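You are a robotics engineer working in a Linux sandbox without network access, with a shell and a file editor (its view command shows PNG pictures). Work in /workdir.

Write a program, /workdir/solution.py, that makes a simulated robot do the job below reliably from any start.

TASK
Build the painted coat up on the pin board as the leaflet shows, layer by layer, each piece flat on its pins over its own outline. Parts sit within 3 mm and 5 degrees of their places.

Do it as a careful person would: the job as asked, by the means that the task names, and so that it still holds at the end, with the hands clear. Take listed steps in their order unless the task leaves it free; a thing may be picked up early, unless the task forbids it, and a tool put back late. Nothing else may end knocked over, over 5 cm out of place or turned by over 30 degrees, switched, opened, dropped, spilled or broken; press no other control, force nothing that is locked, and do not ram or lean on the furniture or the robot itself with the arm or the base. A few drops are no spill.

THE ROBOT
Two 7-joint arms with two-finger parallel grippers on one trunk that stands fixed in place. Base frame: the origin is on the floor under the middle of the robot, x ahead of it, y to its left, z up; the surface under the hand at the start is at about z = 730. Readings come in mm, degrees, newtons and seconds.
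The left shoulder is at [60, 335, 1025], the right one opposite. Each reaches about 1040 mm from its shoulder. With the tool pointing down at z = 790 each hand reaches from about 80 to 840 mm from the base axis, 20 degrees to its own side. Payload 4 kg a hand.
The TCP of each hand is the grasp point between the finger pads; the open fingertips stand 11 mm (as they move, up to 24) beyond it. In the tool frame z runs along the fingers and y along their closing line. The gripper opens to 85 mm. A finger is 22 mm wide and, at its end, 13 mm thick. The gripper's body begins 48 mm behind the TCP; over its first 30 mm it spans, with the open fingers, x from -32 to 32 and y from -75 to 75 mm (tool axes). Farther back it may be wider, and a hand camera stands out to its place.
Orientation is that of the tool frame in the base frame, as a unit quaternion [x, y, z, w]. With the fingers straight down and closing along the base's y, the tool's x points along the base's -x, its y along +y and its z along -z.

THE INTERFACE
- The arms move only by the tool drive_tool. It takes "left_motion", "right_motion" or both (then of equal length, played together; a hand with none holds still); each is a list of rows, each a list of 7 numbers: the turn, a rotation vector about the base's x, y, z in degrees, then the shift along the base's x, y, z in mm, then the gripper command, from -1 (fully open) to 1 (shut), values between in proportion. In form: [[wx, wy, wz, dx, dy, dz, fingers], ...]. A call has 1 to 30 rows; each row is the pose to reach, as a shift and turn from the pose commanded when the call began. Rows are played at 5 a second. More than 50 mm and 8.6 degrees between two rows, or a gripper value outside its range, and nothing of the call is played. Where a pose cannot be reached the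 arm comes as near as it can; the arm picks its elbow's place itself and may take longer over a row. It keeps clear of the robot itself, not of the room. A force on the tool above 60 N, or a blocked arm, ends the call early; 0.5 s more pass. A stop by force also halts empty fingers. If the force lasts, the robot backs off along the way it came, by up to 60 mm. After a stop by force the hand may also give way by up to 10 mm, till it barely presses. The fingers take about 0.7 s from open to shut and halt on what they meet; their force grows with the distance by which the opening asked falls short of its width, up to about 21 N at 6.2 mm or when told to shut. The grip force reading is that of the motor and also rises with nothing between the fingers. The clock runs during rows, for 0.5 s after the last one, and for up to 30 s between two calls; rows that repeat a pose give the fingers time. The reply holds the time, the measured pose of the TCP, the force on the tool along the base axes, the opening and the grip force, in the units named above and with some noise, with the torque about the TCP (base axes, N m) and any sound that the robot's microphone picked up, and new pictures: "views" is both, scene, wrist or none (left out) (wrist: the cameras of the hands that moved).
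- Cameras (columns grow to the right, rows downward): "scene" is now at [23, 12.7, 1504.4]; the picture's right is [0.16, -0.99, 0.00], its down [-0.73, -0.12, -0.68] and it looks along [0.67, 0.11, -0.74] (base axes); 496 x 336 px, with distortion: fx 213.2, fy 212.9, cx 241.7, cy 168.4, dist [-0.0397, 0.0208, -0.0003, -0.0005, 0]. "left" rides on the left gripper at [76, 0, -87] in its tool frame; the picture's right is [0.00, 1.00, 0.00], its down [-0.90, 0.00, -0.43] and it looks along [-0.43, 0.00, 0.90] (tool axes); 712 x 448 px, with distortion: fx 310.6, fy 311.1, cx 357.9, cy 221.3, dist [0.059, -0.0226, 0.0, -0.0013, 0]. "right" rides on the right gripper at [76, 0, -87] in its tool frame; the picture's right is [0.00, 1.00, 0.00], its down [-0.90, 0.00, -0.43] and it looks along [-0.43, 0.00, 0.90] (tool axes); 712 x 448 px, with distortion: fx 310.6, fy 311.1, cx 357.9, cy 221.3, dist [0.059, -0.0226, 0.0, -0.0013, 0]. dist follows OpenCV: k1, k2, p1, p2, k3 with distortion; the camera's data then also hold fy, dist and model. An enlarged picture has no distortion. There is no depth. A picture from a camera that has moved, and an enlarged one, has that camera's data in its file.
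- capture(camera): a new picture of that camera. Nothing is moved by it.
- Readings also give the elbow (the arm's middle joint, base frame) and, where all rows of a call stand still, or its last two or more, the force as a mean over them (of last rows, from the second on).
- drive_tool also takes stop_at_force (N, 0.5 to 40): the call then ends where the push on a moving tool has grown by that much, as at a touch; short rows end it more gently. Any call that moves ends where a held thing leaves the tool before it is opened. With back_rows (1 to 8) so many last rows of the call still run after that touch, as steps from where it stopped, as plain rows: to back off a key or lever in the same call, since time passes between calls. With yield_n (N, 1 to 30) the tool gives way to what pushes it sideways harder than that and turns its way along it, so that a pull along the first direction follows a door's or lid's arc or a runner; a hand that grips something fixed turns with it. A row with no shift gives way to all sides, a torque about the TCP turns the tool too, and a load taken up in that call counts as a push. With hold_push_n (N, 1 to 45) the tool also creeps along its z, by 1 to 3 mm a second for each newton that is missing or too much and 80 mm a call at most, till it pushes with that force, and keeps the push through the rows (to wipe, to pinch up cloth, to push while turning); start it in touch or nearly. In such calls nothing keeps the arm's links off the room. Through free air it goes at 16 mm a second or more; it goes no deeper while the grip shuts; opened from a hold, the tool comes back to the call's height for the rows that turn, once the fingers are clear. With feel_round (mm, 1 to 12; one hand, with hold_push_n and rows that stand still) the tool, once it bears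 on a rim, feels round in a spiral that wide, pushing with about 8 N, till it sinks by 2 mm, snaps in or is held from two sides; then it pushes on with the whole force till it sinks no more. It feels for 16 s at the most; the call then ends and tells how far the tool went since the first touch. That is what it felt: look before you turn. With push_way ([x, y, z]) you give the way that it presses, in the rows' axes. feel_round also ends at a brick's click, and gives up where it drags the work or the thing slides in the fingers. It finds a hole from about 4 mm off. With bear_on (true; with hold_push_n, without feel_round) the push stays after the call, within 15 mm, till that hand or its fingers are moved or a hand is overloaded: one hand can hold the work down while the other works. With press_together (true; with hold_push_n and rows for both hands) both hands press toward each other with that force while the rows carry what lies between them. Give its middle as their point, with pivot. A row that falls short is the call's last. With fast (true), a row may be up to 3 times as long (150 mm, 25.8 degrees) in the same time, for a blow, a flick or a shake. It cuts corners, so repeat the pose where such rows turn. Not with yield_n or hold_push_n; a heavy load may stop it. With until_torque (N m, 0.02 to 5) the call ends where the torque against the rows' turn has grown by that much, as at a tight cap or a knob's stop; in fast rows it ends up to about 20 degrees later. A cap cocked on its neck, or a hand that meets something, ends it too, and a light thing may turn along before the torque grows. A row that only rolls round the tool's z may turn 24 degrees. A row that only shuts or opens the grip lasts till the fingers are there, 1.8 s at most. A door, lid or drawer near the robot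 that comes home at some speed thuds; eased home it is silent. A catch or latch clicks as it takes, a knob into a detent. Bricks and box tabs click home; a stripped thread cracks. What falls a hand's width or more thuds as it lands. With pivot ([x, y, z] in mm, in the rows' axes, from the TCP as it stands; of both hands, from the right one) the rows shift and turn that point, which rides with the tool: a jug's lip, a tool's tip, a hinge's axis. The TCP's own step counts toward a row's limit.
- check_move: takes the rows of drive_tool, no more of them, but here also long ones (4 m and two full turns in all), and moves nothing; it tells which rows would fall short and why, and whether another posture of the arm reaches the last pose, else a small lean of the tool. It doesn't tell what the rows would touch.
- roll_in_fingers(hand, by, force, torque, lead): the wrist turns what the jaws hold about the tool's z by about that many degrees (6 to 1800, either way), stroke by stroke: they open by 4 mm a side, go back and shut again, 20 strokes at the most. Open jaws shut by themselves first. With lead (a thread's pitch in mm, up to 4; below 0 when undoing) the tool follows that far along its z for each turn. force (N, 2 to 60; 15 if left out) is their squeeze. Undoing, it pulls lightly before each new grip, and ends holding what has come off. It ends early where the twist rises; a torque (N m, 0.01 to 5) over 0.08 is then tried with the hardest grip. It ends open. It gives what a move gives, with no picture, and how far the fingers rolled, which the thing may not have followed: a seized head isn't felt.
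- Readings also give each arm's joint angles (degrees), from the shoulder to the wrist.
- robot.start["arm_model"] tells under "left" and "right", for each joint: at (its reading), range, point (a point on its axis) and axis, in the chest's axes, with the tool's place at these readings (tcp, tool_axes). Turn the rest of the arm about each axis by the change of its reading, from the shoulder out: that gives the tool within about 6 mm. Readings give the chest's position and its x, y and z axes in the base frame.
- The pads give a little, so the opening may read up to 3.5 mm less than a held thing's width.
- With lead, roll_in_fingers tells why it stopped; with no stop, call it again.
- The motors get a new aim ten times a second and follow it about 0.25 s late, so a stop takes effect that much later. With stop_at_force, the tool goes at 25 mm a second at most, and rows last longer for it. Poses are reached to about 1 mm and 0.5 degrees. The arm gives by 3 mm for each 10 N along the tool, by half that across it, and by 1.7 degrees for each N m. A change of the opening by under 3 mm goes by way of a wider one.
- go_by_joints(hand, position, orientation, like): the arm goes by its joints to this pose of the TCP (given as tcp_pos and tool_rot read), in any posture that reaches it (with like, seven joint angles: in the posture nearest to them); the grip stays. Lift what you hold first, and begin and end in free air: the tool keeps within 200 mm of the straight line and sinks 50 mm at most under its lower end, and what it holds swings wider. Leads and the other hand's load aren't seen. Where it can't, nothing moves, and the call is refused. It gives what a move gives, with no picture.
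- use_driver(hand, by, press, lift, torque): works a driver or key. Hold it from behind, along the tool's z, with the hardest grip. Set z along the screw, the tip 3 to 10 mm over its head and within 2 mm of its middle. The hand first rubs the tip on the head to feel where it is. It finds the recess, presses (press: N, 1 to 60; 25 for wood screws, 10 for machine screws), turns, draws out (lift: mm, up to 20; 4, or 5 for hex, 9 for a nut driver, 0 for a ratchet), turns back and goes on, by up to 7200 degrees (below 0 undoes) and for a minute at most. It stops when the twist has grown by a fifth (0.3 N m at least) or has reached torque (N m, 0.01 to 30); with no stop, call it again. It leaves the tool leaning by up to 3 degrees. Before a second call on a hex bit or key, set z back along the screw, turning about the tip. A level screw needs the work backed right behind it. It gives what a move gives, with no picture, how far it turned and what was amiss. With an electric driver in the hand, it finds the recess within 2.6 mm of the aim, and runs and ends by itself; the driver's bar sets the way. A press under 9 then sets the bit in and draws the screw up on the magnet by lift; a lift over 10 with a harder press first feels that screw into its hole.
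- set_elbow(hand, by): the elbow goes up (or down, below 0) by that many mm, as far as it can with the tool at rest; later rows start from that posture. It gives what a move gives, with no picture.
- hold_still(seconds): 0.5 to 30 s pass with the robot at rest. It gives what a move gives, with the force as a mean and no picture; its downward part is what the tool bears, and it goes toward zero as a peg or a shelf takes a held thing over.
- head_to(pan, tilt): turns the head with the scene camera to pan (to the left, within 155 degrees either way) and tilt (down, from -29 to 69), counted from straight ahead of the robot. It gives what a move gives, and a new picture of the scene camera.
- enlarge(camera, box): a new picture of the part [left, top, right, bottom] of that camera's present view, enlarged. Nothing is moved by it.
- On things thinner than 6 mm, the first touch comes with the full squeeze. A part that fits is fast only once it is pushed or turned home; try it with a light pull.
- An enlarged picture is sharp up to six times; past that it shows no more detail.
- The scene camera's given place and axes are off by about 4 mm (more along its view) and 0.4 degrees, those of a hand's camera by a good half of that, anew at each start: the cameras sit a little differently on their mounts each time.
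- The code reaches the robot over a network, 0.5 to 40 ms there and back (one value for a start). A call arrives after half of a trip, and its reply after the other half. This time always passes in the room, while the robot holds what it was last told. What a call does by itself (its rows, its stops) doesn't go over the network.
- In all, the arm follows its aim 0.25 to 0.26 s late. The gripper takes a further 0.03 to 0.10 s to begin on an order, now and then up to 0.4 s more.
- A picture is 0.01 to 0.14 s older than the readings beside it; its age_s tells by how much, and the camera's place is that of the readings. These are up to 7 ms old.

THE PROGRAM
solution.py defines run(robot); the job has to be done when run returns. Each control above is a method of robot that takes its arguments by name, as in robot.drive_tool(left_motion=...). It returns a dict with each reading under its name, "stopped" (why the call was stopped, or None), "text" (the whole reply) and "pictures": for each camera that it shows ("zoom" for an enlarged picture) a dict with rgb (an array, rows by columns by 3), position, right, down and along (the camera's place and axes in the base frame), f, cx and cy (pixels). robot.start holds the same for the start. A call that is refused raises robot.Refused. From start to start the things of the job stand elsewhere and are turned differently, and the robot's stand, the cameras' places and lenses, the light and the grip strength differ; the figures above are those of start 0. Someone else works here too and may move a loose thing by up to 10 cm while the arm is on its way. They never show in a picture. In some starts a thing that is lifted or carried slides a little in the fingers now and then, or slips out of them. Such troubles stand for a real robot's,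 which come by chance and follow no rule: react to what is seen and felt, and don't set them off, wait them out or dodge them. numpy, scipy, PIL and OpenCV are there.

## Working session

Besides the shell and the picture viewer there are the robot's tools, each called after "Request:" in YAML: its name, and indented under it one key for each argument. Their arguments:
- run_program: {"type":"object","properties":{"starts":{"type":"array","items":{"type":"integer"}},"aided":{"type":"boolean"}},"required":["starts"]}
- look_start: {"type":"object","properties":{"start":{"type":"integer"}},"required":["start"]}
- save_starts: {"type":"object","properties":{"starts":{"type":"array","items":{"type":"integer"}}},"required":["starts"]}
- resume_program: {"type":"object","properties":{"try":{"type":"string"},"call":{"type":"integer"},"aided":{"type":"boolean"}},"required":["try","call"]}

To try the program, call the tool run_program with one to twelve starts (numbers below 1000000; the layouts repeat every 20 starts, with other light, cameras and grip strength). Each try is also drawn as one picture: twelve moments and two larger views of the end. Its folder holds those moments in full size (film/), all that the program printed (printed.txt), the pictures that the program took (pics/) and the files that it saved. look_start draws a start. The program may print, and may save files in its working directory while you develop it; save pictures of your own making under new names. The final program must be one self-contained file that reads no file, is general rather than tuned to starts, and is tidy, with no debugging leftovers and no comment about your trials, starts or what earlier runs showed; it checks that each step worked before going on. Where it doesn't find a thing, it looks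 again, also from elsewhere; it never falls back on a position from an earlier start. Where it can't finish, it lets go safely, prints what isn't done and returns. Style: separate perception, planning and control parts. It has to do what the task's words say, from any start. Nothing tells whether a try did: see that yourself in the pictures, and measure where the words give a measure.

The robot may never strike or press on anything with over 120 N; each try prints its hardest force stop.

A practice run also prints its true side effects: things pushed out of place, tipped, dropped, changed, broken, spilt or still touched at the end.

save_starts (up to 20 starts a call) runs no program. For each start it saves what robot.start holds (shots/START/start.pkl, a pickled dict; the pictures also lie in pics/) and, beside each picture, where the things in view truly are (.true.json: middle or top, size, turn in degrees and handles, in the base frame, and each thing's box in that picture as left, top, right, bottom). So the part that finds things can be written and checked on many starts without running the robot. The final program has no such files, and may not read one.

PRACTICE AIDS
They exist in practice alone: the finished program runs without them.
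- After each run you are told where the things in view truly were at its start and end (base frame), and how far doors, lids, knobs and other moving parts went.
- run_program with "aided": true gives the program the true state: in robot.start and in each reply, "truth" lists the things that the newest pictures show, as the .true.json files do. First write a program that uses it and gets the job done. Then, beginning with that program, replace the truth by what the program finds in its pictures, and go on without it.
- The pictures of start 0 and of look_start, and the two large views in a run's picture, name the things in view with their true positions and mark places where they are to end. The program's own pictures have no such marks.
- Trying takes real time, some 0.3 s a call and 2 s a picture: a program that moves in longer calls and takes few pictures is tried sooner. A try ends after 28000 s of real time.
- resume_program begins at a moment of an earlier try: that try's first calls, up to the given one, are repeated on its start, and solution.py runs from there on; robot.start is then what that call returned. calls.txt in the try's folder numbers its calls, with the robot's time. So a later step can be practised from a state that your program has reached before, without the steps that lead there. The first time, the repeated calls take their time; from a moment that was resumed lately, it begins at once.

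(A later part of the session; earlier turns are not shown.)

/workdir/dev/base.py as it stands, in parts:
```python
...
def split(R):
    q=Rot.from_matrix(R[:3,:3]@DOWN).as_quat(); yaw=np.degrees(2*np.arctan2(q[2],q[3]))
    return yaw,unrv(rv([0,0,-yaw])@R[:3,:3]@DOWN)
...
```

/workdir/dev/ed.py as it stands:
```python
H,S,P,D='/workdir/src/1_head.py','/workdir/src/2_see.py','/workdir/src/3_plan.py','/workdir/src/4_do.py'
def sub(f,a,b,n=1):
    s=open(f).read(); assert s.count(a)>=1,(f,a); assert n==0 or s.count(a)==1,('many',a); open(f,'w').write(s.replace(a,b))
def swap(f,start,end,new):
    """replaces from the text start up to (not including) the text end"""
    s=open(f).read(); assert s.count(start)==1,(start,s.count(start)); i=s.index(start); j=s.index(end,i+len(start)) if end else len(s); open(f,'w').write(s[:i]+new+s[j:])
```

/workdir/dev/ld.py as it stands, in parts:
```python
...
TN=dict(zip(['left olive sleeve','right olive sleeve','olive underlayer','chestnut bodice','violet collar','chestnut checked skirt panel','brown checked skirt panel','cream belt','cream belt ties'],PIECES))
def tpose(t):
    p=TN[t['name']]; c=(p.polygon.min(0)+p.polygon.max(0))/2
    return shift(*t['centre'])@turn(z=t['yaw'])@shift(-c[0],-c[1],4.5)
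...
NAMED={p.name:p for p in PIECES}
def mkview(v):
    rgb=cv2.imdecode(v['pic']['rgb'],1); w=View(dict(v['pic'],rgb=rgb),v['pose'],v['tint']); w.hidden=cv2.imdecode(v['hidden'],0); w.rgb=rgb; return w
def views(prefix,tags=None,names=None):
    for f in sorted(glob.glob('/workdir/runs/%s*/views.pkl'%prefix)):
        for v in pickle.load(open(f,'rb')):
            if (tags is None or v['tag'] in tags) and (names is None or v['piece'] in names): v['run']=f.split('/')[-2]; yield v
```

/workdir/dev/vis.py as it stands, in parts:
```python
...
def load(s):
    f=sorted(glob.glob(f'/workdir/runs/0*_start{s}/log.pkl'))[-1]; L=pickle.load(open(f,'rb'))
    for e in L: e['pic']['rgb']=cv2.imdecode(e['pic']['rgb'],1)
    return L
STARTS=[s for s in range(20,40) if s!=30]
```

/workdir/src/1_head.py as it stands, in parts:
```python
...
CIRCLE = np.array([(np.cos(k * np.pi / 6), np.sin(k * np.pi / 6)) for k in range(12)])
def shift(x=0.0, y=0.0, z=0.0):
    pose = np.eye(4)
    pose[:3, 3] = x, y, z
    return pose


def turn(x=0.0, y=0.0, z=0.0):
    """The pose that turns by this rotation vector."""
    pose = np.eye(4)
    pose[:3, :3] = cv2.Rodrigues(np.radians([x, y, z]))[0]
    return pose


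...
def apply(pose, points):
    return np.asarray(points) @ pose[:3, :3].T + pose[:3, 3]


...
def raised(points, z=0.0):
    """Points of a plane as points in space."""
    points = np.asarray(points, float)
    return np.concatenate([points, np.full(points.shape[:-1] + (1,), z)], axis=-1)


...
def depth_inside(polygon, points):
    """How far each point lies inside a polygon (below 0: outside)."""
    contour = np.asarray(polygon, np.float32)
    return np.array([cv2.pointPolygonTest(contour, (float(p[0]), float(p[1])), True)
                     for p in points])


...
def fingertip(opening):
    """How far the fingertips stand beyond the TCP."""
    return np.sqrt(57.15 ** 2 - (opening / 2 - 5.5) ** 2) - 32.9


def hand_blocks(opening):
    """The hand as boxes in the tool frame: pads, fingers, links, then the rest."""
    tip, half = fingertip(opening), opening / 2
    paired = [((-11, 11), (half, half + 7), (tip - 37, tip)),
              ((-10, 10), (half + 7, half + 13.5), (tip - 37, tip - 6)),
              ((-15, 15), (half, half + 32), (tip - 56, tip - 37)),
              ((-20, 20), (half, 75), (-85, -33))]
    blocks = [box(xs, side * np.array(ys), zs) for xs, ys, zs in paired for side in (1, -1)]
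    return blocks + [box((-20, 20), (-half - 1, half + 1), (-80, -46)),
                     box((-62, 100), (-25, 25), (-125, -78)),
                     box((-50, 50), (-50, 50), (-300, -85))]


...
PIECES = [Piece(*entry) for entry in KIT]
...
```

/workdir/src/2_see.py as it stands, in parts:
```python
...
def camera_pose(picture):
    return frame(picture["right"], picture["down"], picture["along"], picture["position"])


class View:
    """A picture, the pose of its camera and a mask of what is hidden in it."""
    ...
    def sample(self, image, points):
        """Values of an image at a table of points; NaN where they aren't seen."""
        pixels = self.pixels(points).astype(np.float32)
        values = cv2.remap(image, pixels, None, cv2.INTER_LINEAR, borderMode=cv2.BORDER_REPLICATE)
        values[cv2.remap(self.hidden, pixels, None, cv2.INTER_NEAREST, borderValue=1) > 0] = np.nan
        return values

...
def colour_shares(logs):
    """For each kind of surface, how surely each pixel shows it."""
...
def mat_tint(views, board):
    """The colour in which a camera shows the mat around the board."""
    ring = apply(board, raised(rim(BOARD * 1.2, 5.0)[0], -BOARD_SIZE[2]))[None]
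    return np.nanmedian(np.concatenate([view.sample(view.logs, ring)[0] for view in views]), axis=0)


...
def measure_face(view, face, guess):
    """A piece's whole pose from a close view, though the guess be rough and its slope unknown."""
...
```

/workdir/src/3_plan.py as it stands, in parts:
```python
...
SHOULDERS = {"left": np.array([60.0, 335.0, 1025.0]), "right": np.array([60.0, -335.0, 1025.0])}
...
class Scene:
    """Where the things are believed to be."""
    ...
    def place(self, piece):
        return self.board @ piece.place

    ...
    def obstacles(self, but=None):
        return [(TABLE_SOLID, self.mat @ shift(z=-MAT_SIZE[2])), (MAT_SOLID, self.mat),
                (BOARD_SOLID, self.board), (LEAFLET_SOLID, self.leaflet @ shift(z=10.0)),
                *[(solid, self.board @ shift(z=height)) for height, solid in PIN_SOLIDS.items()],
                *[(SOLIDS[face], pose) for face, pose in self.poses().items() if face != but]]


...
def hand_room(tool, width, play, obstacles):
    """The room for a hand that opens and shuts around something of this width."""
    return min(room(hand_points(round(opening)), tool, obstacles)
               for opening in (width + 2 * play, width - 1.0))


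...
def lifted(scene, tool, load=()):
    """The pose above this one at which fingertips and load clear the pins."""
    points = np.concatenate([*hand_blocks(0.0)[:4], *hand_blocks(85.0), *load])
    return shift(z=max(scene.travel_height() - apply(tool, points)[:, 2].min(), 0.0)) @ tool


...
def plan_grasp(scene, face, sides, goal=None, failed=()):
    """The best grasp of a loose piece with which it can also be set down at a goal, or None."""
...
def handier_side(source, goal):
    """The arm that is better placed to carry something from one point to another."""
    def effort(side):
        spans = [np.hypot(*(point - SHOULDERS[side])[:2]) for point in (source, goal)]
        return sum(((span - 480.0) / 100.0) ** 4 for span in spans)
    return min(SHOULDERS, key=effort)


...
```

```bash
cd /workdir/dev; cat > p20.py <<'E'
from ld import *
import json
def scene_of(s):
    T={}
    for f in sorted(glob.glob('/workdir/shots/%d/pics/*.true.json'%s)):
        J=json.load(open(f)); J=J if isinstance(J,list) else J.get('things',J)
        for t in J: T[t['name']]=t
    sc=Scene(); b=T['pin board']['centre']; m=T['coat work mat']['centre']
    sc.board=shift(b[0],b[1],750)@turn(z=-90); sc.mat=shift(m[0],m[1],738)@turn(z=-90)
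    l=T.get('coat leaflet',dict(centre=[m[0]+300,m[1],863],yaw=-90)); sc.leaflet=shift(*l['centre'])@turn(z=l['yaw'])@turn(x=63)@shift(y=-148)
    sc.loose={TN[n]:tpose(t) for n,t in T.items() if n in TN}
    return sc
if __name__=='__main__':
  for s in sorted(int(d.split('/')[-1]) for d in glob.glob('/workdir/shots/*'))[int(sys.argv[1])::int(sys.argv[2])]:
    sc=scene_of(s); out=[]; t=time.time()
    for p in PIECES:
        if p in sc.loose:
            side=handier_side(sc.loose[p][:3,3],sc.board[:3,3])
            g=plan_grasp(sc,p,[side],sc.place(p)) or plan_grasp(sc,p,SHOULDERS,sc.place(p))
            ob=sc.obstacles(but=p)
            out.append('%4.1f/%3.1f/%3.1f'%(g.cost,min(hand_room(sc.loose[p]@g.tool,g.width,g.play,ob),9),min(9,hand_room(sc.place(p)@g.tool,g.width,2.0,ob))) if g else '    NONE    ')
            del sc.loose[p]
        else: out.append('     -      ')
        sc.built.append(p)
    print(s,' '.join(out),round(time.time()-t),flush=True)
E
python p20.py 0 4 > old.txt; python - <<'E'
from ed import *
swap(H,'''    """The hand as boxes in the tool frame: pads''','''              ((-15, 15), (half, half + 32)''','''    """The hand as boxes in the tool frame: fingers, their links, then the rest."""
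    tip, half = fingertip(opening), opening / 2
    paired = [((-11, 11), (half, half + 13.5), (tip - 37, tip)),
''')
sub(P,"hand_blocks(0.0)[:4]","hand_blocks(0.0)[:2]")
E
cat old.txt; echo; (python p20.py 0 2 > n0.txt & python p20.py 1 2 > n1.txt; wait); sort -n n0.txt n1.txt
```

```text
0  2.3/4.8/3.3  1.8/4.8/3.3  1.1/4.7/4.3  2.5/5.0/6.5  3.2/4.7/5.0  0.6/4.0/6.2  3.2/6.3/3.0  1.5/5.1/4.6  0.1/4.7/6.2 5
4  2.5/5.1/6.6  1.8/4.8/3.3  1.1/4.7/4.3  2.5/9.0/6.5  2.1/4.7/5.0  0.6/4.7/6.2  4.1/9.0/3.0  2.1/5.1/4.6  0.3/4.7/6.2 2
8  2.3/4.8/3.3  1.8/4.8/3.3  1.1/4.7/4.3  2.7/4.5/6.5  2.1/4.7/5.0  0.6/4.7/6.2  4.1/4.7/3.0  1.5/5.1/4.6  1.6/6.2/9.0 3
12  2.3/4.8/3.3  1.8/4.8/3.3  1.1/4.7/4.3  2.8/4.8/6.3  2.1/4.7/5.0  4.3/4.0/6.3  3.6/4.7/3.0  1.5/5.1/4.6  1.9/3.2/9.0 5
16  3.5/6.3/5.0  1.8/4.8/3.3  2.0/4.7/4.3  2.8/4.8/6.3  2.1/4.7/5.0  0.7/8.0/6.2  2.9/4.7/3.0  1.5/5.1/4.6  0.1/4.7/6.2 2

0  2.3/4.8/3.3  1.8/4.8/3.3  1.1/4.7/4.3  2.5/5.0/6.5  3.2/4.7/5.0  0.8/3.5/6.2  4.3/6.2/3.0  1.5/5.1/4.6  0.1/4.7/6.2 8
1  2.5/4.0/3.3  1.8/4.8/3.3  1.1/4.7/4.3  2.5/5.0/6.5  3.8/4.7/5.0  0.6/4.7/6.2  2.8/4.7/3.0  1.5/5.1/4.6  0.1/9.0/6.2 4
2  2.3/4.8/3.3  6.8/2.1/9.0  3.1/4.7/4.0  2.5/5.0/6.5  2.1/4.7/5.0  0.6/4.7/6.2  2.8/4.7/3.0  1.5/5.1/4.6  0.1/4.7/6.2 9
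3  2.4/4.8/3.3  1.9/5.1/3.6  2.8/4.7/4.0  2.5/5.0/6.5  2.9/4.7/5.0  0.6/4.7/6.2  2.8/4.7/3.0  6.7/5.1/4.9  0.3/8.0/6.2 2
4  2.5/5.1/6.6  1.8/4.8/3.3  1.1/4.7/4.3  2.5/9.0/6.5  2.1/4.7/5.0  0.6/4.7/6.2  4.2/4.7/3.1  2.1/5.1/4.6  0.3/4.7/6.2 2
5  3.5/6.3/5.0  2.2/4.8/3.3  1.1/4.7/4.3  2.5/5.0/6.5  2.1/4.7/5.0  1.9/2.5/6.2  2.8/4.7/3.0  2.5/6.0/4.1  0.3/4.7/6.2 2
6  3.2/4.8/3.3  1.8/4.8/3.3  2.8/4.7/4.0  2.8/5.0/6.5  2.1/4.7/5.0  0.6/4.7/6.2  2.8/4.7/3.0  1.5/5.1/4.6  0.1/4.7/6.2 2
7  2.3/4.8/3.3  2.2/4.8/3.3  1.1/4.7/4.3  2.5/7.0/6.5  2.1/4.7/5.0  0.7/4.7/6.2  3.6/4.7/3.0  2.4/5.1/4.6  0.7/4.7/6.2 2
8  2.3/4.8/3.3  1.8/4.8/3.3  1.1/4.7/4.3  2.7/3.5/6.5  2.1/4.7/5.0  0.6/4.7/6.2  4.1/4.7/3.0  1.5/5.1/4.6  1.6/6.2/9.0 3
9  4.1/7.0/3.0  2.0/4.8/3.3  1.1/4.7/4.3  2.8/4.8/6.3  2.1/4.7/5.0  0.6/4.7/6.2  2.8/4.7/3.0  1.5/5.1/4.6  0.1/4.7/6.2 3
10  2.3/4.8/3.3  1.8/4.8/3.3  1.1/4.7/4.3  2.8/4.8/6.3  2.1/4.7/5.0  0.6/4.7/6.2  3.0/4.7/3.0  2.1/5.1/4.9  0.8/4.7/6.2 2
11  2.3/4.8/3.3  1.8/4.8/3.3  1.1/4.7/4.3  2.5/5.0/6.5  2.1/4.7/5.0  0.6/4.7/6.2  2.8/4.7/3.0  2.4/9.0/4.1  0.3/5.0/6.2 3
12  2.3/4.8/3.3  1.8/4.8/3.3  1.1/4.7/4.3  2.8/4.8/6.3  2.1/4.7/5.0  4.3/4.0/6.3  3.6/4.7/3.0  1.5/5.1/4.6  1.9/3.2/9.0 7
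13  2.5/4.8/3.3  1.8/4.8/3.3  1.1/4.7/4.3  2.8/4.8/6.3  3.6/4.7/5.0  0.6/4.7/6.2  2.8/4.7/3.0  2.4/4.5/4.0  3.3/4.7/6.2 4
14  2.3/9.0/3.3  2.0/4.8/3.3  1.1/4.7/4.3  2.5/5.0/6.5  2.1/4.0/5.0  0.6/4.7/6.2  2.8/4.7/3.0  1.5/5.1/4.6  2.6/5.0/5.9 6
15  2.3/9.0/3.3  2.6/4.8/3.3  1.1/4.7/4.3  2.5/5.0/6.5  2.9/4.7/5.0  0.6/4.7/6.2  3.5/4.7/3.0  1.5/5.1/4.6  0.1/9.0/6.2 3
16  3.5/6.3/5.0  1.8/4.8/3.3  2.0/4.7/4.3  2.8/4.8/6.3  2.1/4.7/5.0  0.7/4.0/6.2  2.9/4.7/3.0  1.5/5.1/4.6  0.1/4.7/6.2 2
17  3.5/6.3/5.0  1.8/4.8/3.3  1.1/4.7/4.3  2.5/5.0/6.5  2.1/4.7/5.0  0.6/4.7/6.2  2.8/4.7/3.0  4.6/4.0/4.9  1.6/4.7/6.2 9
18  2.3/4.8/3.3  1.8/4.8/3.3  1.1/4.7/4.3  2.5/5.0/6.5  2.1/4.7/5.0  0.6/4.7/6.2  7.7/4.8/2.5  1.9/5.1/4.9  0.6/4.7/6.2 7
19  3.5/6.3/5.0  2.2/4.8/3.3  1.1/4.7/4.3  2.5/5.0/6.5  2.1/4.7/5.0  0.6/4.7/6.2  5.3/1.5/3.0  2.4/4.0/4.1  0.7/4.7/6.2 4
```

```bash
cd /workdir; grep -A400 "DROPPED collar" runs/020_start37/log.txt | grep -E "scan" | cut -c1-260 | sed 's/array//g' | grep -v "\[\]$" | head -24;  grep -A400 "DROPPED collar" runs/020_start21/log.txt | grep -E "scan" | cut -c1-260 | sed 's/array//g' | grep -v "\[\]$" | head -24; grep -E "lay_down" runs/020_start{37,21}/log.txt
```

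```text
[280] scan [392.42 160.84 736.97] 1 [(0.34, ([577., 426., 746.])), (0.32, ([270., 407., 746.])), (0.3, ([258., 411., 746.])), (0.29, ([508., 409., 746.])), (0.26, ([222., 433., 746.]))]
[282] scan [392.42 160.84 736.97] 2 [(0.32, ([277., 408., 746.])), (0.25, ([279., 402., 746.])), (0.25, ([474., 403., 746.]))]
[287] scan [ 390.75 -199.15  737.03] 1 [(0.53, ([ 440., -279.,  746.]))]
[288] scan [ 390.75 -199.15  737.03] 2 [(0.26, ([ 443., -276.,  746.]))]
[292] scan [393.26 340.84 736.94] 1 [(0.39, ([309., 419., 746.])), (0.34, ([487., 422., 746.])), (0.34, ([316., 414., 746.])), (0.34, ([300., 419., 746.])), (0.24, ([579., 443., 746.]))]
[299] scan [ 389.91 -379.15  737.05] 1 [(0.31, ([ 488., -389.,  746.]))]
[300] scan [ 389.91 -379.15  737.05] 2 [(0.36, ([ 485., -387.,  746.])), (0.34, ([ 506., -384.,  746.]))]
[310] scan [389.78 -21.93 737.  ] 1 [(0.59, ([ 443., -280.,  746.]))]
[336] scan [390.64 105.69 745.98] 1 [(0.64, ([379.,  90., 746.])), (0.5, ([386., 100., 782.]))]
[361] scan [339.85 105.88 745.98] 1 [(0.38, ([308., 173., 746.]))]
[362] scan [339.85 105.88 745.98] 2 [(0.54, ([308., 174., 746.]))]
[371] scan [389.34 -19.33 737.  ] 1 [(0.44, ([308., 177., 746.]))]
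[382] scan [390.08 160.67 736.97] 1 [(0.55, ([283., 406., 746.])), (0.33, ([308., 174., 746.])), (0.31, ([276., 408., 746.])), (0.31, ([291., 405., 746.])), (0.28, ([577., 428., 746.])), (0.26, ([567., 407., 746.]))]
[384] scan [390.08 160.67 736.97] 2 [(0.46, ([308., 174., 746.])), (0.26, ([475., 401., 746.])), (0.25, ([468., 401., 746.])), (0.22, ([286., 408., 746.]))]
[392] scan [390.81 340.67 736.95] 1 [(0.35, ([318., 417., 746.])), (0.32, ([486., 422., 746.])), (0.32, ([309., 418., 746.])), (0.29, ([290., 454., 746.])), (0.28, ([302., 420., 746.])), (0.27, ([377., 517., 746.]))]
[394] scan [390.81 340.67 736.95] 2 [(0.21, ([488., 458., 746.]))]
[398] scan [ 387.86 -379.33  737.04] 1 [(0.32, ([ 505., -382.,  746.]))]
[399] scan [ 387.86 -379.33  737.04] 2 [(0.37, ([ 507., -383.,  746.])), (0.34, ([ 483., -388.,  746.]))]
[409] scan [389.5  -20.94 737.  ] 1 [(0.34, ([305., 174., 746.]))]
[410] scan [389.5  -20.94 737.  ] 2 [(0.56, ([307., 175., 746.]))]
[413] scan [390.03 159.06 736.97] 1 [(0.35, ([305., 169., 746.]))]
[414] scan [390.03 159.06 736.97] 2 [(0.46, ([305., 169., 746.])), (0.28, ([293.,  21., 746.])), (0.22, ([310.,  51., 782.]))]
[419] scan [ 388.98 -200.94  737.02] 2 [(0.32, ([ 480., -382.,  746.]))]
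[423] scan [390.55 339.06 736.95] 1 [(0.39, ([253., 432., 746.])), (0.37, ([282., 432., 746.])), (0.37, ([225., 431., 746.])), (0.36, ([388., 433., 746.]))]
[264] scan [488.27 -19.4  737.54] 1 [(0.52, ([329., -93., 783.])), (0.51, ([ 329., -135.,  783.])), (0.48, ([327.,  -3., 783.]))]
[266] scan [488.27 -19.4  737.54] 2 [(0.45, ([327.,  -3., 783.]))]
[273] scan [488.46 160.6  737.53] 1 [(0.42, ([329., 402., 746.])), (0.36, ([322., 405., 746.])), (0.33, ([673., 431., 747.])), (0.29, ([679., 425., 747.])), (0.28, ([514., 406., 747.])), (0.21, ([515., 432., 747.]))]
[275] scan [488.46 160.6  737.53] 2 [(0.33, ([329., 404., 746.])), (0.23, ([335., 402., 746.]))]
[280] scan [ 488.07 -199.4   737.55] 1 [(0.24, ([649., -52., 747.])), (0.45, ([ 327., -117.,  783.]))]
[288] scan [488.66 340.6  737.51] 1 [(0.49, ([398., 417., 747.])), (0.4, ([584., 420., 747.])), (0.39, ([390., 420., 747.])), (0.34, ([390., 418., 747.])), (0.34, ([449., 418., 747.])), (0.32, ([533., 423., 747.]))]
[290] scan [488.66 340.6  737.51] 2 [(0.49, ([401., 414., 747.])), (0.45, ([392., 423., 747.])), (0.33, ([587., 423., 747.])), (0.31, ([405., 414., 747.])), (0.28, ([408., 414., 747.])), (0.27, ([393., 417., 747.]))]
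[310] scan [490.17 158.06 737.52] 1 [(0.43, ([650., -51., 747.])), (0.37, ([323., -57., 783.])), (0.37, ([629.,  -8., 783.]))]
[333] scan [ 539.09 -146.09  746.55] 1 [(0.32, ([ 466., -128.,  747.])), (0.48, ([333., -15., 783.])), (0.41, ([333.,  69., 783.])), (0.32, ([341., -16., 783.])), (0.31, ([335., -22., 783.]))]
[335] scan [ 539.09 -146.09  746.55] 2 [(0.44, ([ 465., -127.,  747.])), (0.2, ([394.,  28., 747.])), (0.42, ([ 488., -126.,  783.]))]
[347] scan [489.28 -21.01 737.54] 1 [(0.6, ([329.,  98., 783.])), (0.58, ([329.,  62., 783.])), (0.53, ([327., -90., 783.])), (0.47, ([ 329., -111.,  783.])), (0.43, ([327.,  54., 783.]))]
[349] scan [489.28 -21.01 737.54] 2 [(0.43, ([ 471., -134.,  747.])), (0.31, ([ 483., -109.,  783.]))]
[357] scan [489.55 158.98 737.52] 1 [(0.4, ([433., 430., 747.])), (0.34, ([524., 410., 747.])), (0.32, ([466., 430., 747.])), (0.27, ([470., 409., 747.])), (0.58, ([329.,  29., 783.])), (0.46, ([329., -33., 783.]))]
[359] scan [489.55 158.98 737.52] 2 [(0.21, ([330.,  38., 783.]))]
[363] scan [ 489.01 -201.01  737.55] 1 [(0.28, ([ 466., -126.,  747.])), (0.55, ([330., -54., 783.])), (0.48, ([330.,  12., 783.])), (0.4, ([329., -46., 783.])), (0.39, ([330., -12., 783.]))]
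[365] scan [ 489.01 -201.01  737.55] 2 [(0.28, ([ 466., -125.,  747.])), (0.3, ([ 480., -133.,  783.])), (0.24, ([329., -61., 783.])), (0.21, ([332.,  21., 783.]))]
[372] scan [489.82 338.98 737.51] 1 [(0.28, ([534., 424., 747.])), (0.27, ([423., 423., 747.]))]
[377] scan [ 488.75 -381.01  737.56] 1 [(0.23, ([ 466., -113.,  747.]))]
[378] scan [ 488.75 -381.01  737.56] 2 [(0.26, ([ 471., -144.,  783.]))]
[387] scan [490.64 -19.02 737.54] 1 [(0.31, ([ 467., -130.,  747.])), (0.54, ([329., -93., 783.])), (0.52, ([ 329., -135.,  783.]))]
[389] scan [490.64 -19.02 737.54] 2 [(0.49, ([ 467., -129.,  747.])), (0.4, ([ 477., -120.,  783.]))]
[394] scan [491.29 160.98 737.54] 1 [(0.5, ([329., 406., 747.])), (0.4, ([322., 404., 747.])), (0.33, ([677., 427., 747.])), (0.26, ([515., 406., 747.])), (0.26, ([671., 433., 747.]))]
[399] scan [ 489.98 -199.01  737.53] 1 [(0.37, ([ 468., -123.,  747.])), (0.21, ([395., -30., 747.]))]
[413] scan [ 467.74 -123.12  751.06] 2 [(0.34, ([ 468., -130.,  747.])), (0.3, ([ 464., -120.,  783.]))]
runs/020_start37/log.txt:[323] lay_down [390.64 105.69 736.98] [394.86 -33.23 819.07 303.06   0.03 -74.83] 125.01
runs/020_start37/log.txt:[348] lay_down [339.85 105.88 736.98] [355.74 -41.26 819.37  71.03  -0.16 -74.97] 125.0
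runs/020_start21/log.txt:[321] lay_down [ 539.1  -146.09  737.55] [508.74  20.14 819.54  69.79  -0.03 -74.76] 125.0
```

```bash
cd /workdir/dev; cat > t22.py <<'E'
from ld import *
for run,ns in (('020_start37',(68,69,70,72,73,74,77,82,85,91,88,100)),('020_start21',(71,72,73,77,98))):
    for v in views(run):
        if v['n'] in ns:
            w=mkview(v); f=NAMED[v['piece']].faces[v['face']]
            p=f.underside[:,:2]; p=p[depth_inside(f.polygon,p)>1.5]
            if len(f.holes): p=p[norm(p[:,None]-f.holes[None],axis=2).min(1)>3.5]
            s=w.sample(w.logs,apply(v['fit'],raised(p))[None])[0]; c=np.c_[s[:,0]-s[:,1],s[:,2]-s[:,1],s[:,1]]
            ring=w.sample(w.logs,apply(v['fit'],raised(CIRCLE*32,-9))[None])[0]; r=np.nanmedian(np.c_[ring[:,0]-ring[:,1],ring[:,2]-ring[:,1],ring[:,1]],0)
            print(run,v['n'],v['face'],np.nanmedian(c,0),np.nanstd(c,0),'ring',r,{k:round(float(np.mean(x)),2) for k,x in colour_shares(s[None]).items() if np.mean(x)>.05})
E
python t22.py
```

```text
020_start37 68 1 [ 0.16 -0.3   0.26] [0.02 0.03 0.07] ring [-0.   -0.    0.07] {'cream': 0.37, 'wood': 0.62}
020_start37 69 1 [ 0.16 -0.31  0.08] [0.02 0.03 0.07] ring [ 0.   -0.   -0.14] {'cream': 0.23, 'wood': 0.76}
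020_start37 70 1 [ 0.15 -0.3   0.2 ] [0.02 0.03 0.08] ring [ 0.   -0.    0.01] {'cream': 0.3, 'wood': 0.7}
020_start37 72 1 [ 0.16 -0.3   0.12] [0.02 0.03 0.07] ring [ 0.01 -0.01 -0.14] {'cream': 0.22, 'wood': 0.77}
020_start37 73 1 [ 0.16 -0.3   0.05] [0.02 0.02 0.07] ring [ 0.02 -0.01 -0.2 ] {'cream': 0.18, 'wood': 0.8}
020_start37 74 1 [ 0.16 -0.31  0.24] [0.02 0.03 0.08] ring [ 0.01 -0.01 -0.01] {'cream': 0.31, 'wood': 0.69}
020_start37 77 2 [ 0.17 -0.33 -0.09] [0.03 0.04 0.22] ring [ 0.02 -0.02 -0.24] {'cream': 0.12, 'wood': 0.51, 'other': 0.37}
020_start37 82 2 [ 0.19 -0.36  0.01] [0.04 0.03 0.13] ring [ 0.02 -0.03 -0.07] {'cream': 0.21, 'wood': 0.58, 'other': 0.21}
020_start37 85 1 [ 0.21 -0.37 -0.35] [0.04 0.07 0.24] ring [ 0.07 -0.12  0.07] {'wood': 0.14, 'other': 0.84}
020_start37 88 2 [ 0.16 -0.29  0.19] [0.01 0.03 0.07] ring [ 0.03 -0.07  0.03] {'cream': 0.27, 'wood': 0.72}
020_start37 91 2 [ 0.16 -0.33  0.1 ] [0.03 0.04 0.3 ] ring [ 0.02 -0.02 -0.02] {'cream': 0.23, 'wood': 0.52, 'other': 0.25}
020_start37 100 2 [ 0.16 -0.29  0.15] [0.02 0.03 0.08] ring [ 0.05 -0.08  0.12] {'cream': 0.23, 'wood': 0.75}
020_start21 71 1 [ 0.16 -0.31  0.22] [0.03 0.03 0.08] ring [ 0.01 -0.02  0.06] {'cream': 0.38, 'wood': 0.61}
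020_start21 72 1 [ 0.15 -0.31  0.17] [0.04 0.03 0.08] ring [ 0.01 -0.01 -0.04] {'cream': 0.43, 'wood': 0.56}
020_start21 73 1 [ 0.16 -0.3   0.15] [0.03 0.03 0.07] ring [ 0.01 -0.02 -0.1 ] {'cream': 0.34, 'wood': 0.66}
020_start21 77 2 [ 0.16 -0.32  0.07] [0.03 0.04 0.27] ring [ 0.01 -0.01 -0.56] {'cream': 0.25, 'wood': 0.59, 'other': 0.16}
020_start21 98 2 [ 0.15 -0.32  0.11] [0.05 0.09 0.15] ring [ 0.   -0.01 -0.24] {'cream': 0.37, 'wood': 0.52, 'other': 0.07}
```

```bash
cd /workdir/dev; cat > t23.py <<'E'
from ld import *
L=load(21); print(len(L), [(e.get('tag'),list(e)) for e in L[:3]]); print([e.get('tag') for e in L])
for v in views('01',['measure','placed'],['belt','belt ties']):
    if v['q']<.7: continue
    w=mkview(v); f=NAMED[v['piece']]
    p=f.underside[:,:2]; p=p[depth_inside(f.polygon,p)>1.5]; p=p[norm(p[:,None]-f.holes[None],axis=2).min(1)>3.5]
    s=w.sample(w.logs,apply(v['fit'],raised(p))[None])[0]; c=np.c_[s[:,0]-s[:,1],s[:,2]-s[:,1],s[:,1]]
    print(v['run'],v['n'],v['tag'],f.name,np.nanmedian(c,0),{k:round(float(np.mean(x)),2) for k,x in colour_shares(s[None]).items() if np.mean(x)>.05})
E
python t23.py; ls; ls ../runs/009_start21 ../runs/010_start31
```

```text
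39 [('scene', ['tag', 'pic', 'truth']), ('tile', ['tag', 'pic', 'truth']), ('tile', ['tag', 'pic', 'truth'])]
['scene', 'tile', 'tile', 'tile', 'board', 'board', 'board', 'board', 'wide left olive sleeve', 'A left olive sleeve', 'B left olive sleeve', 'wide right olive sleeve', 'A right olive sleeve', 'B right olive sleeve', 'wide olive underlayer', 'A olive underlayer', 'B olive underlayer', 'board', 'board', 'board', 'board', 'wide chestnut checked skirt panel', 'A chestnut checked skirt panel', 'B chestnut checked skirt panel', 'wide brown checked skirt panel', 'A brown checked skirt panel', 'B brown checked skirt panel', 'wide chestnut bodice', 'A chestnut bodice', 'B chestnut bodice', 'wide violet collar', 'A violet collar', 'B violet collar', 'wide cream belt ties', 'A cream belt ties', 'B cream belt ties', 'wide cream belt', 'A cream belt', 'B cream belt']
018_start20 67 measure belt [ 0.08 -0.24  0.36] {'cream': 0.81, 'wood': 0.15}
018_start20 68 measure belt [ 0.1  -0.29  0.03] {'cream': 0.47, 'wood': 0.47}
018_start20 75 placed belt [ 0.03 -0.18  0.5 ] {'cream': 0.81, 'other': 0.07, 'table': 0.1}
018_start20 76 measure belt ties [ 0.07 -0.25  0.38] {'cream': 0.84, 'wood': 0.13}
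018_start20 77 measure belt ties [ 0.09 -0.27  0.23] {'cream': 0.74, 'wood': 0.23}
018_start20 84 placed belt ties [ 0.09 -0.28  0.32] {'cream': 0.73, 'wood': 0.21}
018_start22 68 measure belt [ 0.06 -0.23  0.36] {'cream': 0.85, 'wood': 0.09, 'table': 0.05}
018_start22 69 measure belt [ 0.05 -0.21  0.48] {'cream': 0.88, 'wood': 0.05}
018_start22 76 placed belt [ 0.01 -0.21  0.54] {'cream': 0.93}
018_start22 77 measure belt ties [ 0.07 -0.25  0.44] {'cream': 0.9, 'wood': 0.08}
018_start22 78 measure belt ties [ 0.08 -0.26  0.3 ] {'cream': 0.83, 'wood': 0.15}
018_start22 85 placed belt ties [ 0.09 -0.28  0.33] {'cream': 0.8, 'wood': 0.18}
018_start24 68 measure belt [ 0.07 -0.22  0.32] {'cream': 0.8, 'wood': 0.15}
018_start24 69 measure belt [ 0.08 -0.23  0.26] {'cream': 0.75, 'wood': 0.2}
018_start24 71 measure belt [ 0.08 -0.24  0.37] {'cream': 0.82, 'wood': 0.15}
018_start24 72 measure belt [ 0.09 -0.24  0.19] {'cream': 0.64, 'wood': 0.33}
018_start24 79 placed belt [ 0.01 -0.16  0.45] {'cream': 0.78, 'other': 0.08, 'table': 0.12}
018_start24 80 measure belt ties [ 0.08 -0.25  0.39] {'cream': 0.83, 'wood': 0.12}
018_start24 81 measure belt ties [ 0.08 -0.28  0.28] {'cream': 0.75, 'wood': 0.21}
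018_start24 88 placed belt ties [ 0.07 -0.26  0.38] {'cream': 0.82, 'wood': 0.15}
018_start25 67 measure belt [ 0.08 -0.25  0.26] {'cream': 0.74, 'wood': 0.22}
018_start25 68 measure belt [ 0.05 -0.19  0.47] {'cream': 0.81, 'wood': 0.05, 'table': 0.1}
018_start25 70 measure belt [ 0.07 -0.22  0.41] {'cream': 0.84, 'wood': 0.09, 'table': 0.06}
018_start25 71 measure belt [ 0.09 -0.26  0.26] {'cream': 0.7, 'wood': 0.28}
018_start25 78 placed belt [ 0.06 -0.22  0.45] {'cream': 0.87, 'wood': 0.06, 'table': 0.06}
018_start25 79 measure belt ties [ 0.08 -0.26  0.46] {'cream': 0.87, 'wood': 0.11}
018_start25 80 measure belt ties [ 0.09 -0.28  0.26] {'cream': 0.75, 'wood': 0.23}
018_start25 88 placed belt ties [ 0.09 -0.26  0.3 ] {'cream': 0.73, 'wood': 0.23}
018_start25 90 placed belt ties [ 0.1  -0.28  0.28] {'cream': 0.74, 'wood': 0.24}
a.png
b.png
b1.pkl
b1.py
b2.pkl
b2.py
b3.py
base.py
c1.pkl
c1.py
c2.pkl
c2.py
c3.pkl
c3.py
c3b.pkl
c4.pkl
c4.py
c5.pkl
c5.py
c6.py
cal.pkl
e20.py
e21.py
ed.py
flat.pkl
k1.py
k2.py
ld.py
lg.sh
mk.sh
n0.txt
n1.txt
o0.txt
o1.txt
old.txt
ortho.png
p1.py
p20.py
poly2.pkl
r1.py
r2.py
r3.py
replay.py
rp.py
s1.py
s2.py
scenes.png
sh.py
sl.py
survey.pkl
t0.py
t1.py
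t10.py
t11.py
t2.py
t20.py
t21.py
t22.py
t23.py
t3.py
t4.py
t5.py
t6.py
t7.py
t8.py
t9.py
tail.py
u1.py
upd.py
vis.py
../runs/009_start21:
calls.txt
film
film.png
log.pkl
pics
printed.txt
solution.py

../runs/010_start31:
calls.txt
film
film.png
log.pkl
pics
printed.txt
solution.py
```

```bash
cd /workdir/dev; cat > t24.py <<'E'
from ld import *
for s in STARTS:
    L=load(s); out=[]; tint={}
    T={t['name']:t for e in L for t in e['truth']}
    b=T['pin board']['centre']; board=shift(b[0],b[1],750)@turn(z=-90)
    B=[View(e['pic'],camera_pose(e['pic'])) for e in L if e['tag']=='board']
    tn=mat_tint(B[4:],board)
    for e in L:
        if e['tag'][:7] in('A cream','B cream'):
            t=T[e['tag'][2:]]; f=TN[t['name']]; w=View(e['pic'],camera_pose(e['pic']),tn)
            fit=measure_face(w,f,tpose(t))
            if fit.quality<.7: out.append('     -      '); continue
            p=f.underside[:,:2]; p=p[depth_inside(f.polygon,p)>1.5]; p=p[norm(p[:,None]-f.holes[None],axis=2).min(1)>3.5]
            x=w.sample(w.logs,apply(fit.pose,raised(p))[None])[0]; c=np.nanmedian(np.c_[x[:,0]-x[:,1],x[:,2]-x[:,1],x[:,1]],0)
            out.append('%5.2f %5.2f h%6.3f'%(c[0],c[1],c[0]+.43*c[1]))
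    print(s,np.round([tn[0]-tn[1],tn[2]-tn[1]],2),' | '.join(out),flush=True)
E
python t24.py
```

```text
20 [0.04 0.01]  0.07 -0.24 h-0.032 |  0.09 -0.27 h-0.031 |  0.05 -0.21 h-0.039 |  0.10 -0.30 h-0.033
21 [ 0.07 -0.07] -0.07 -0.16 h-0.133 |  0.01 -0.22 h-0.089 | -0.04 -0.22 h-0.138 | -0.01 -0.21 h-0.096
22 [ 0.05 -0.02]  0.05 -0.25 h-0.058 |  0.08 -0.27 h-0.037 |  0.06 -0.20 h-0.032 |  0.05 -0.21 h-0.036
23 [0.03 0.03]  0.08 -0.24 h-0.025 |  0.08 -0.24 h-0.024 |  0.07 -0.23 h-0.028 |  0.11 -0.30 h-0.021
24 [ 0.06 -0.05]  0.07 -0.24 h-0.030 |  0.09 -0.28 h-0.029 |  0.07 -0.22 h-0.023 |  0.08 -0.25 h-0.025
25 [-0.12  0.09]  0.08 -0.25 h-0.029 |  0.10 -0.28 h-0.024 |  0.08 -0.25 h-0.027 |  0.08 -0.25 h-0.026
26 [ 0.04 -0.03]  0.05 -0.23 h-0.047 |  0.08 -0.28 h-0.035 |  0.05 -0.23 h-0.043 |  0.09 -0.26 h-0.023
27 [ 0.05 -0.  ]  0.08 -0.26 h-0.029 |  0.09 -0.27 h-0.030 |  0.06 -0.24 h-0.046 |  0.08 -0.25 h-0.030
28 [ 0.06 -0.02]  0.07 -0.27 h-0.043 |  0.08 -0.25 h-0.033 |  0.04 -0.23 h-0.054 |  0.07 -0.23 h-0.027
29 [0.01 0.03]  0.07 -0.23 h-0.030 |  0.08 -0.24 h-0.024 |  0.03 -0.22 h-0.065 |  0.08 -0.24 h-0.025
31 [ 0.03 -0.01]  0.04 -0.21 h-0.051 |  0.05 -0.22 h-0.046 |  0.02 -0.18 h-0.059 |  0.08 -0.24 h-0.027
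32 [ 0.04 -0.02]  0.03 -0.26 h-0.082 |  0.07 -0.27 h-0.045 | -0.03 -0.21 h-0.116 |  0.09 -0.24 h-0.017
33 [ 0.09 -0.05] -0.01 -0.24 h-0.115 |  0.08 -0.27 h-0.034 | -0.00 -0.23 h-0.102 |  0.07 -0.24 h-0.037
34 [ 0.   -0.01]  0.06 -0.21 h-0.030 |  0.06 -0.18 h-0.023 |  0.06 -0.22 h-0.033 |  0.07 -0.24 h-0.029
35 [ 0.04 -0.01]  0.09 -0.28 h-0.025 |  0.10 -0.30 h-0.024 |  0.07 -0.22 h-0.025 |  0.08 -0.23 h-0.017
36 [ 0.03 -0.01]  0.06 -0.24 h-0.042 |  0.09 -0.27 h-0.024 |  0.06 -0.22 h-0.040 |  0.07 -0.24 h-0.031
37 [ 0.03 -0.01]  0.05 -0.24 h-0.052 |  0.05 -0.25 h-0.052 |  0.16 -0.29 h 0.029 |      -      
38 [ 0.07 -0.02]      -       |      -       |  0.01 -0.21 h-0.080 |  0.09 -0.27 h-0.027
39 [ 0.04 -0.04]  0.04 -0.23 h-0.056 |  0.08 -0.26 h-0.036 |  0.06 -0.23 h-0.043 |  0.08 -0.25 h-0.025
```

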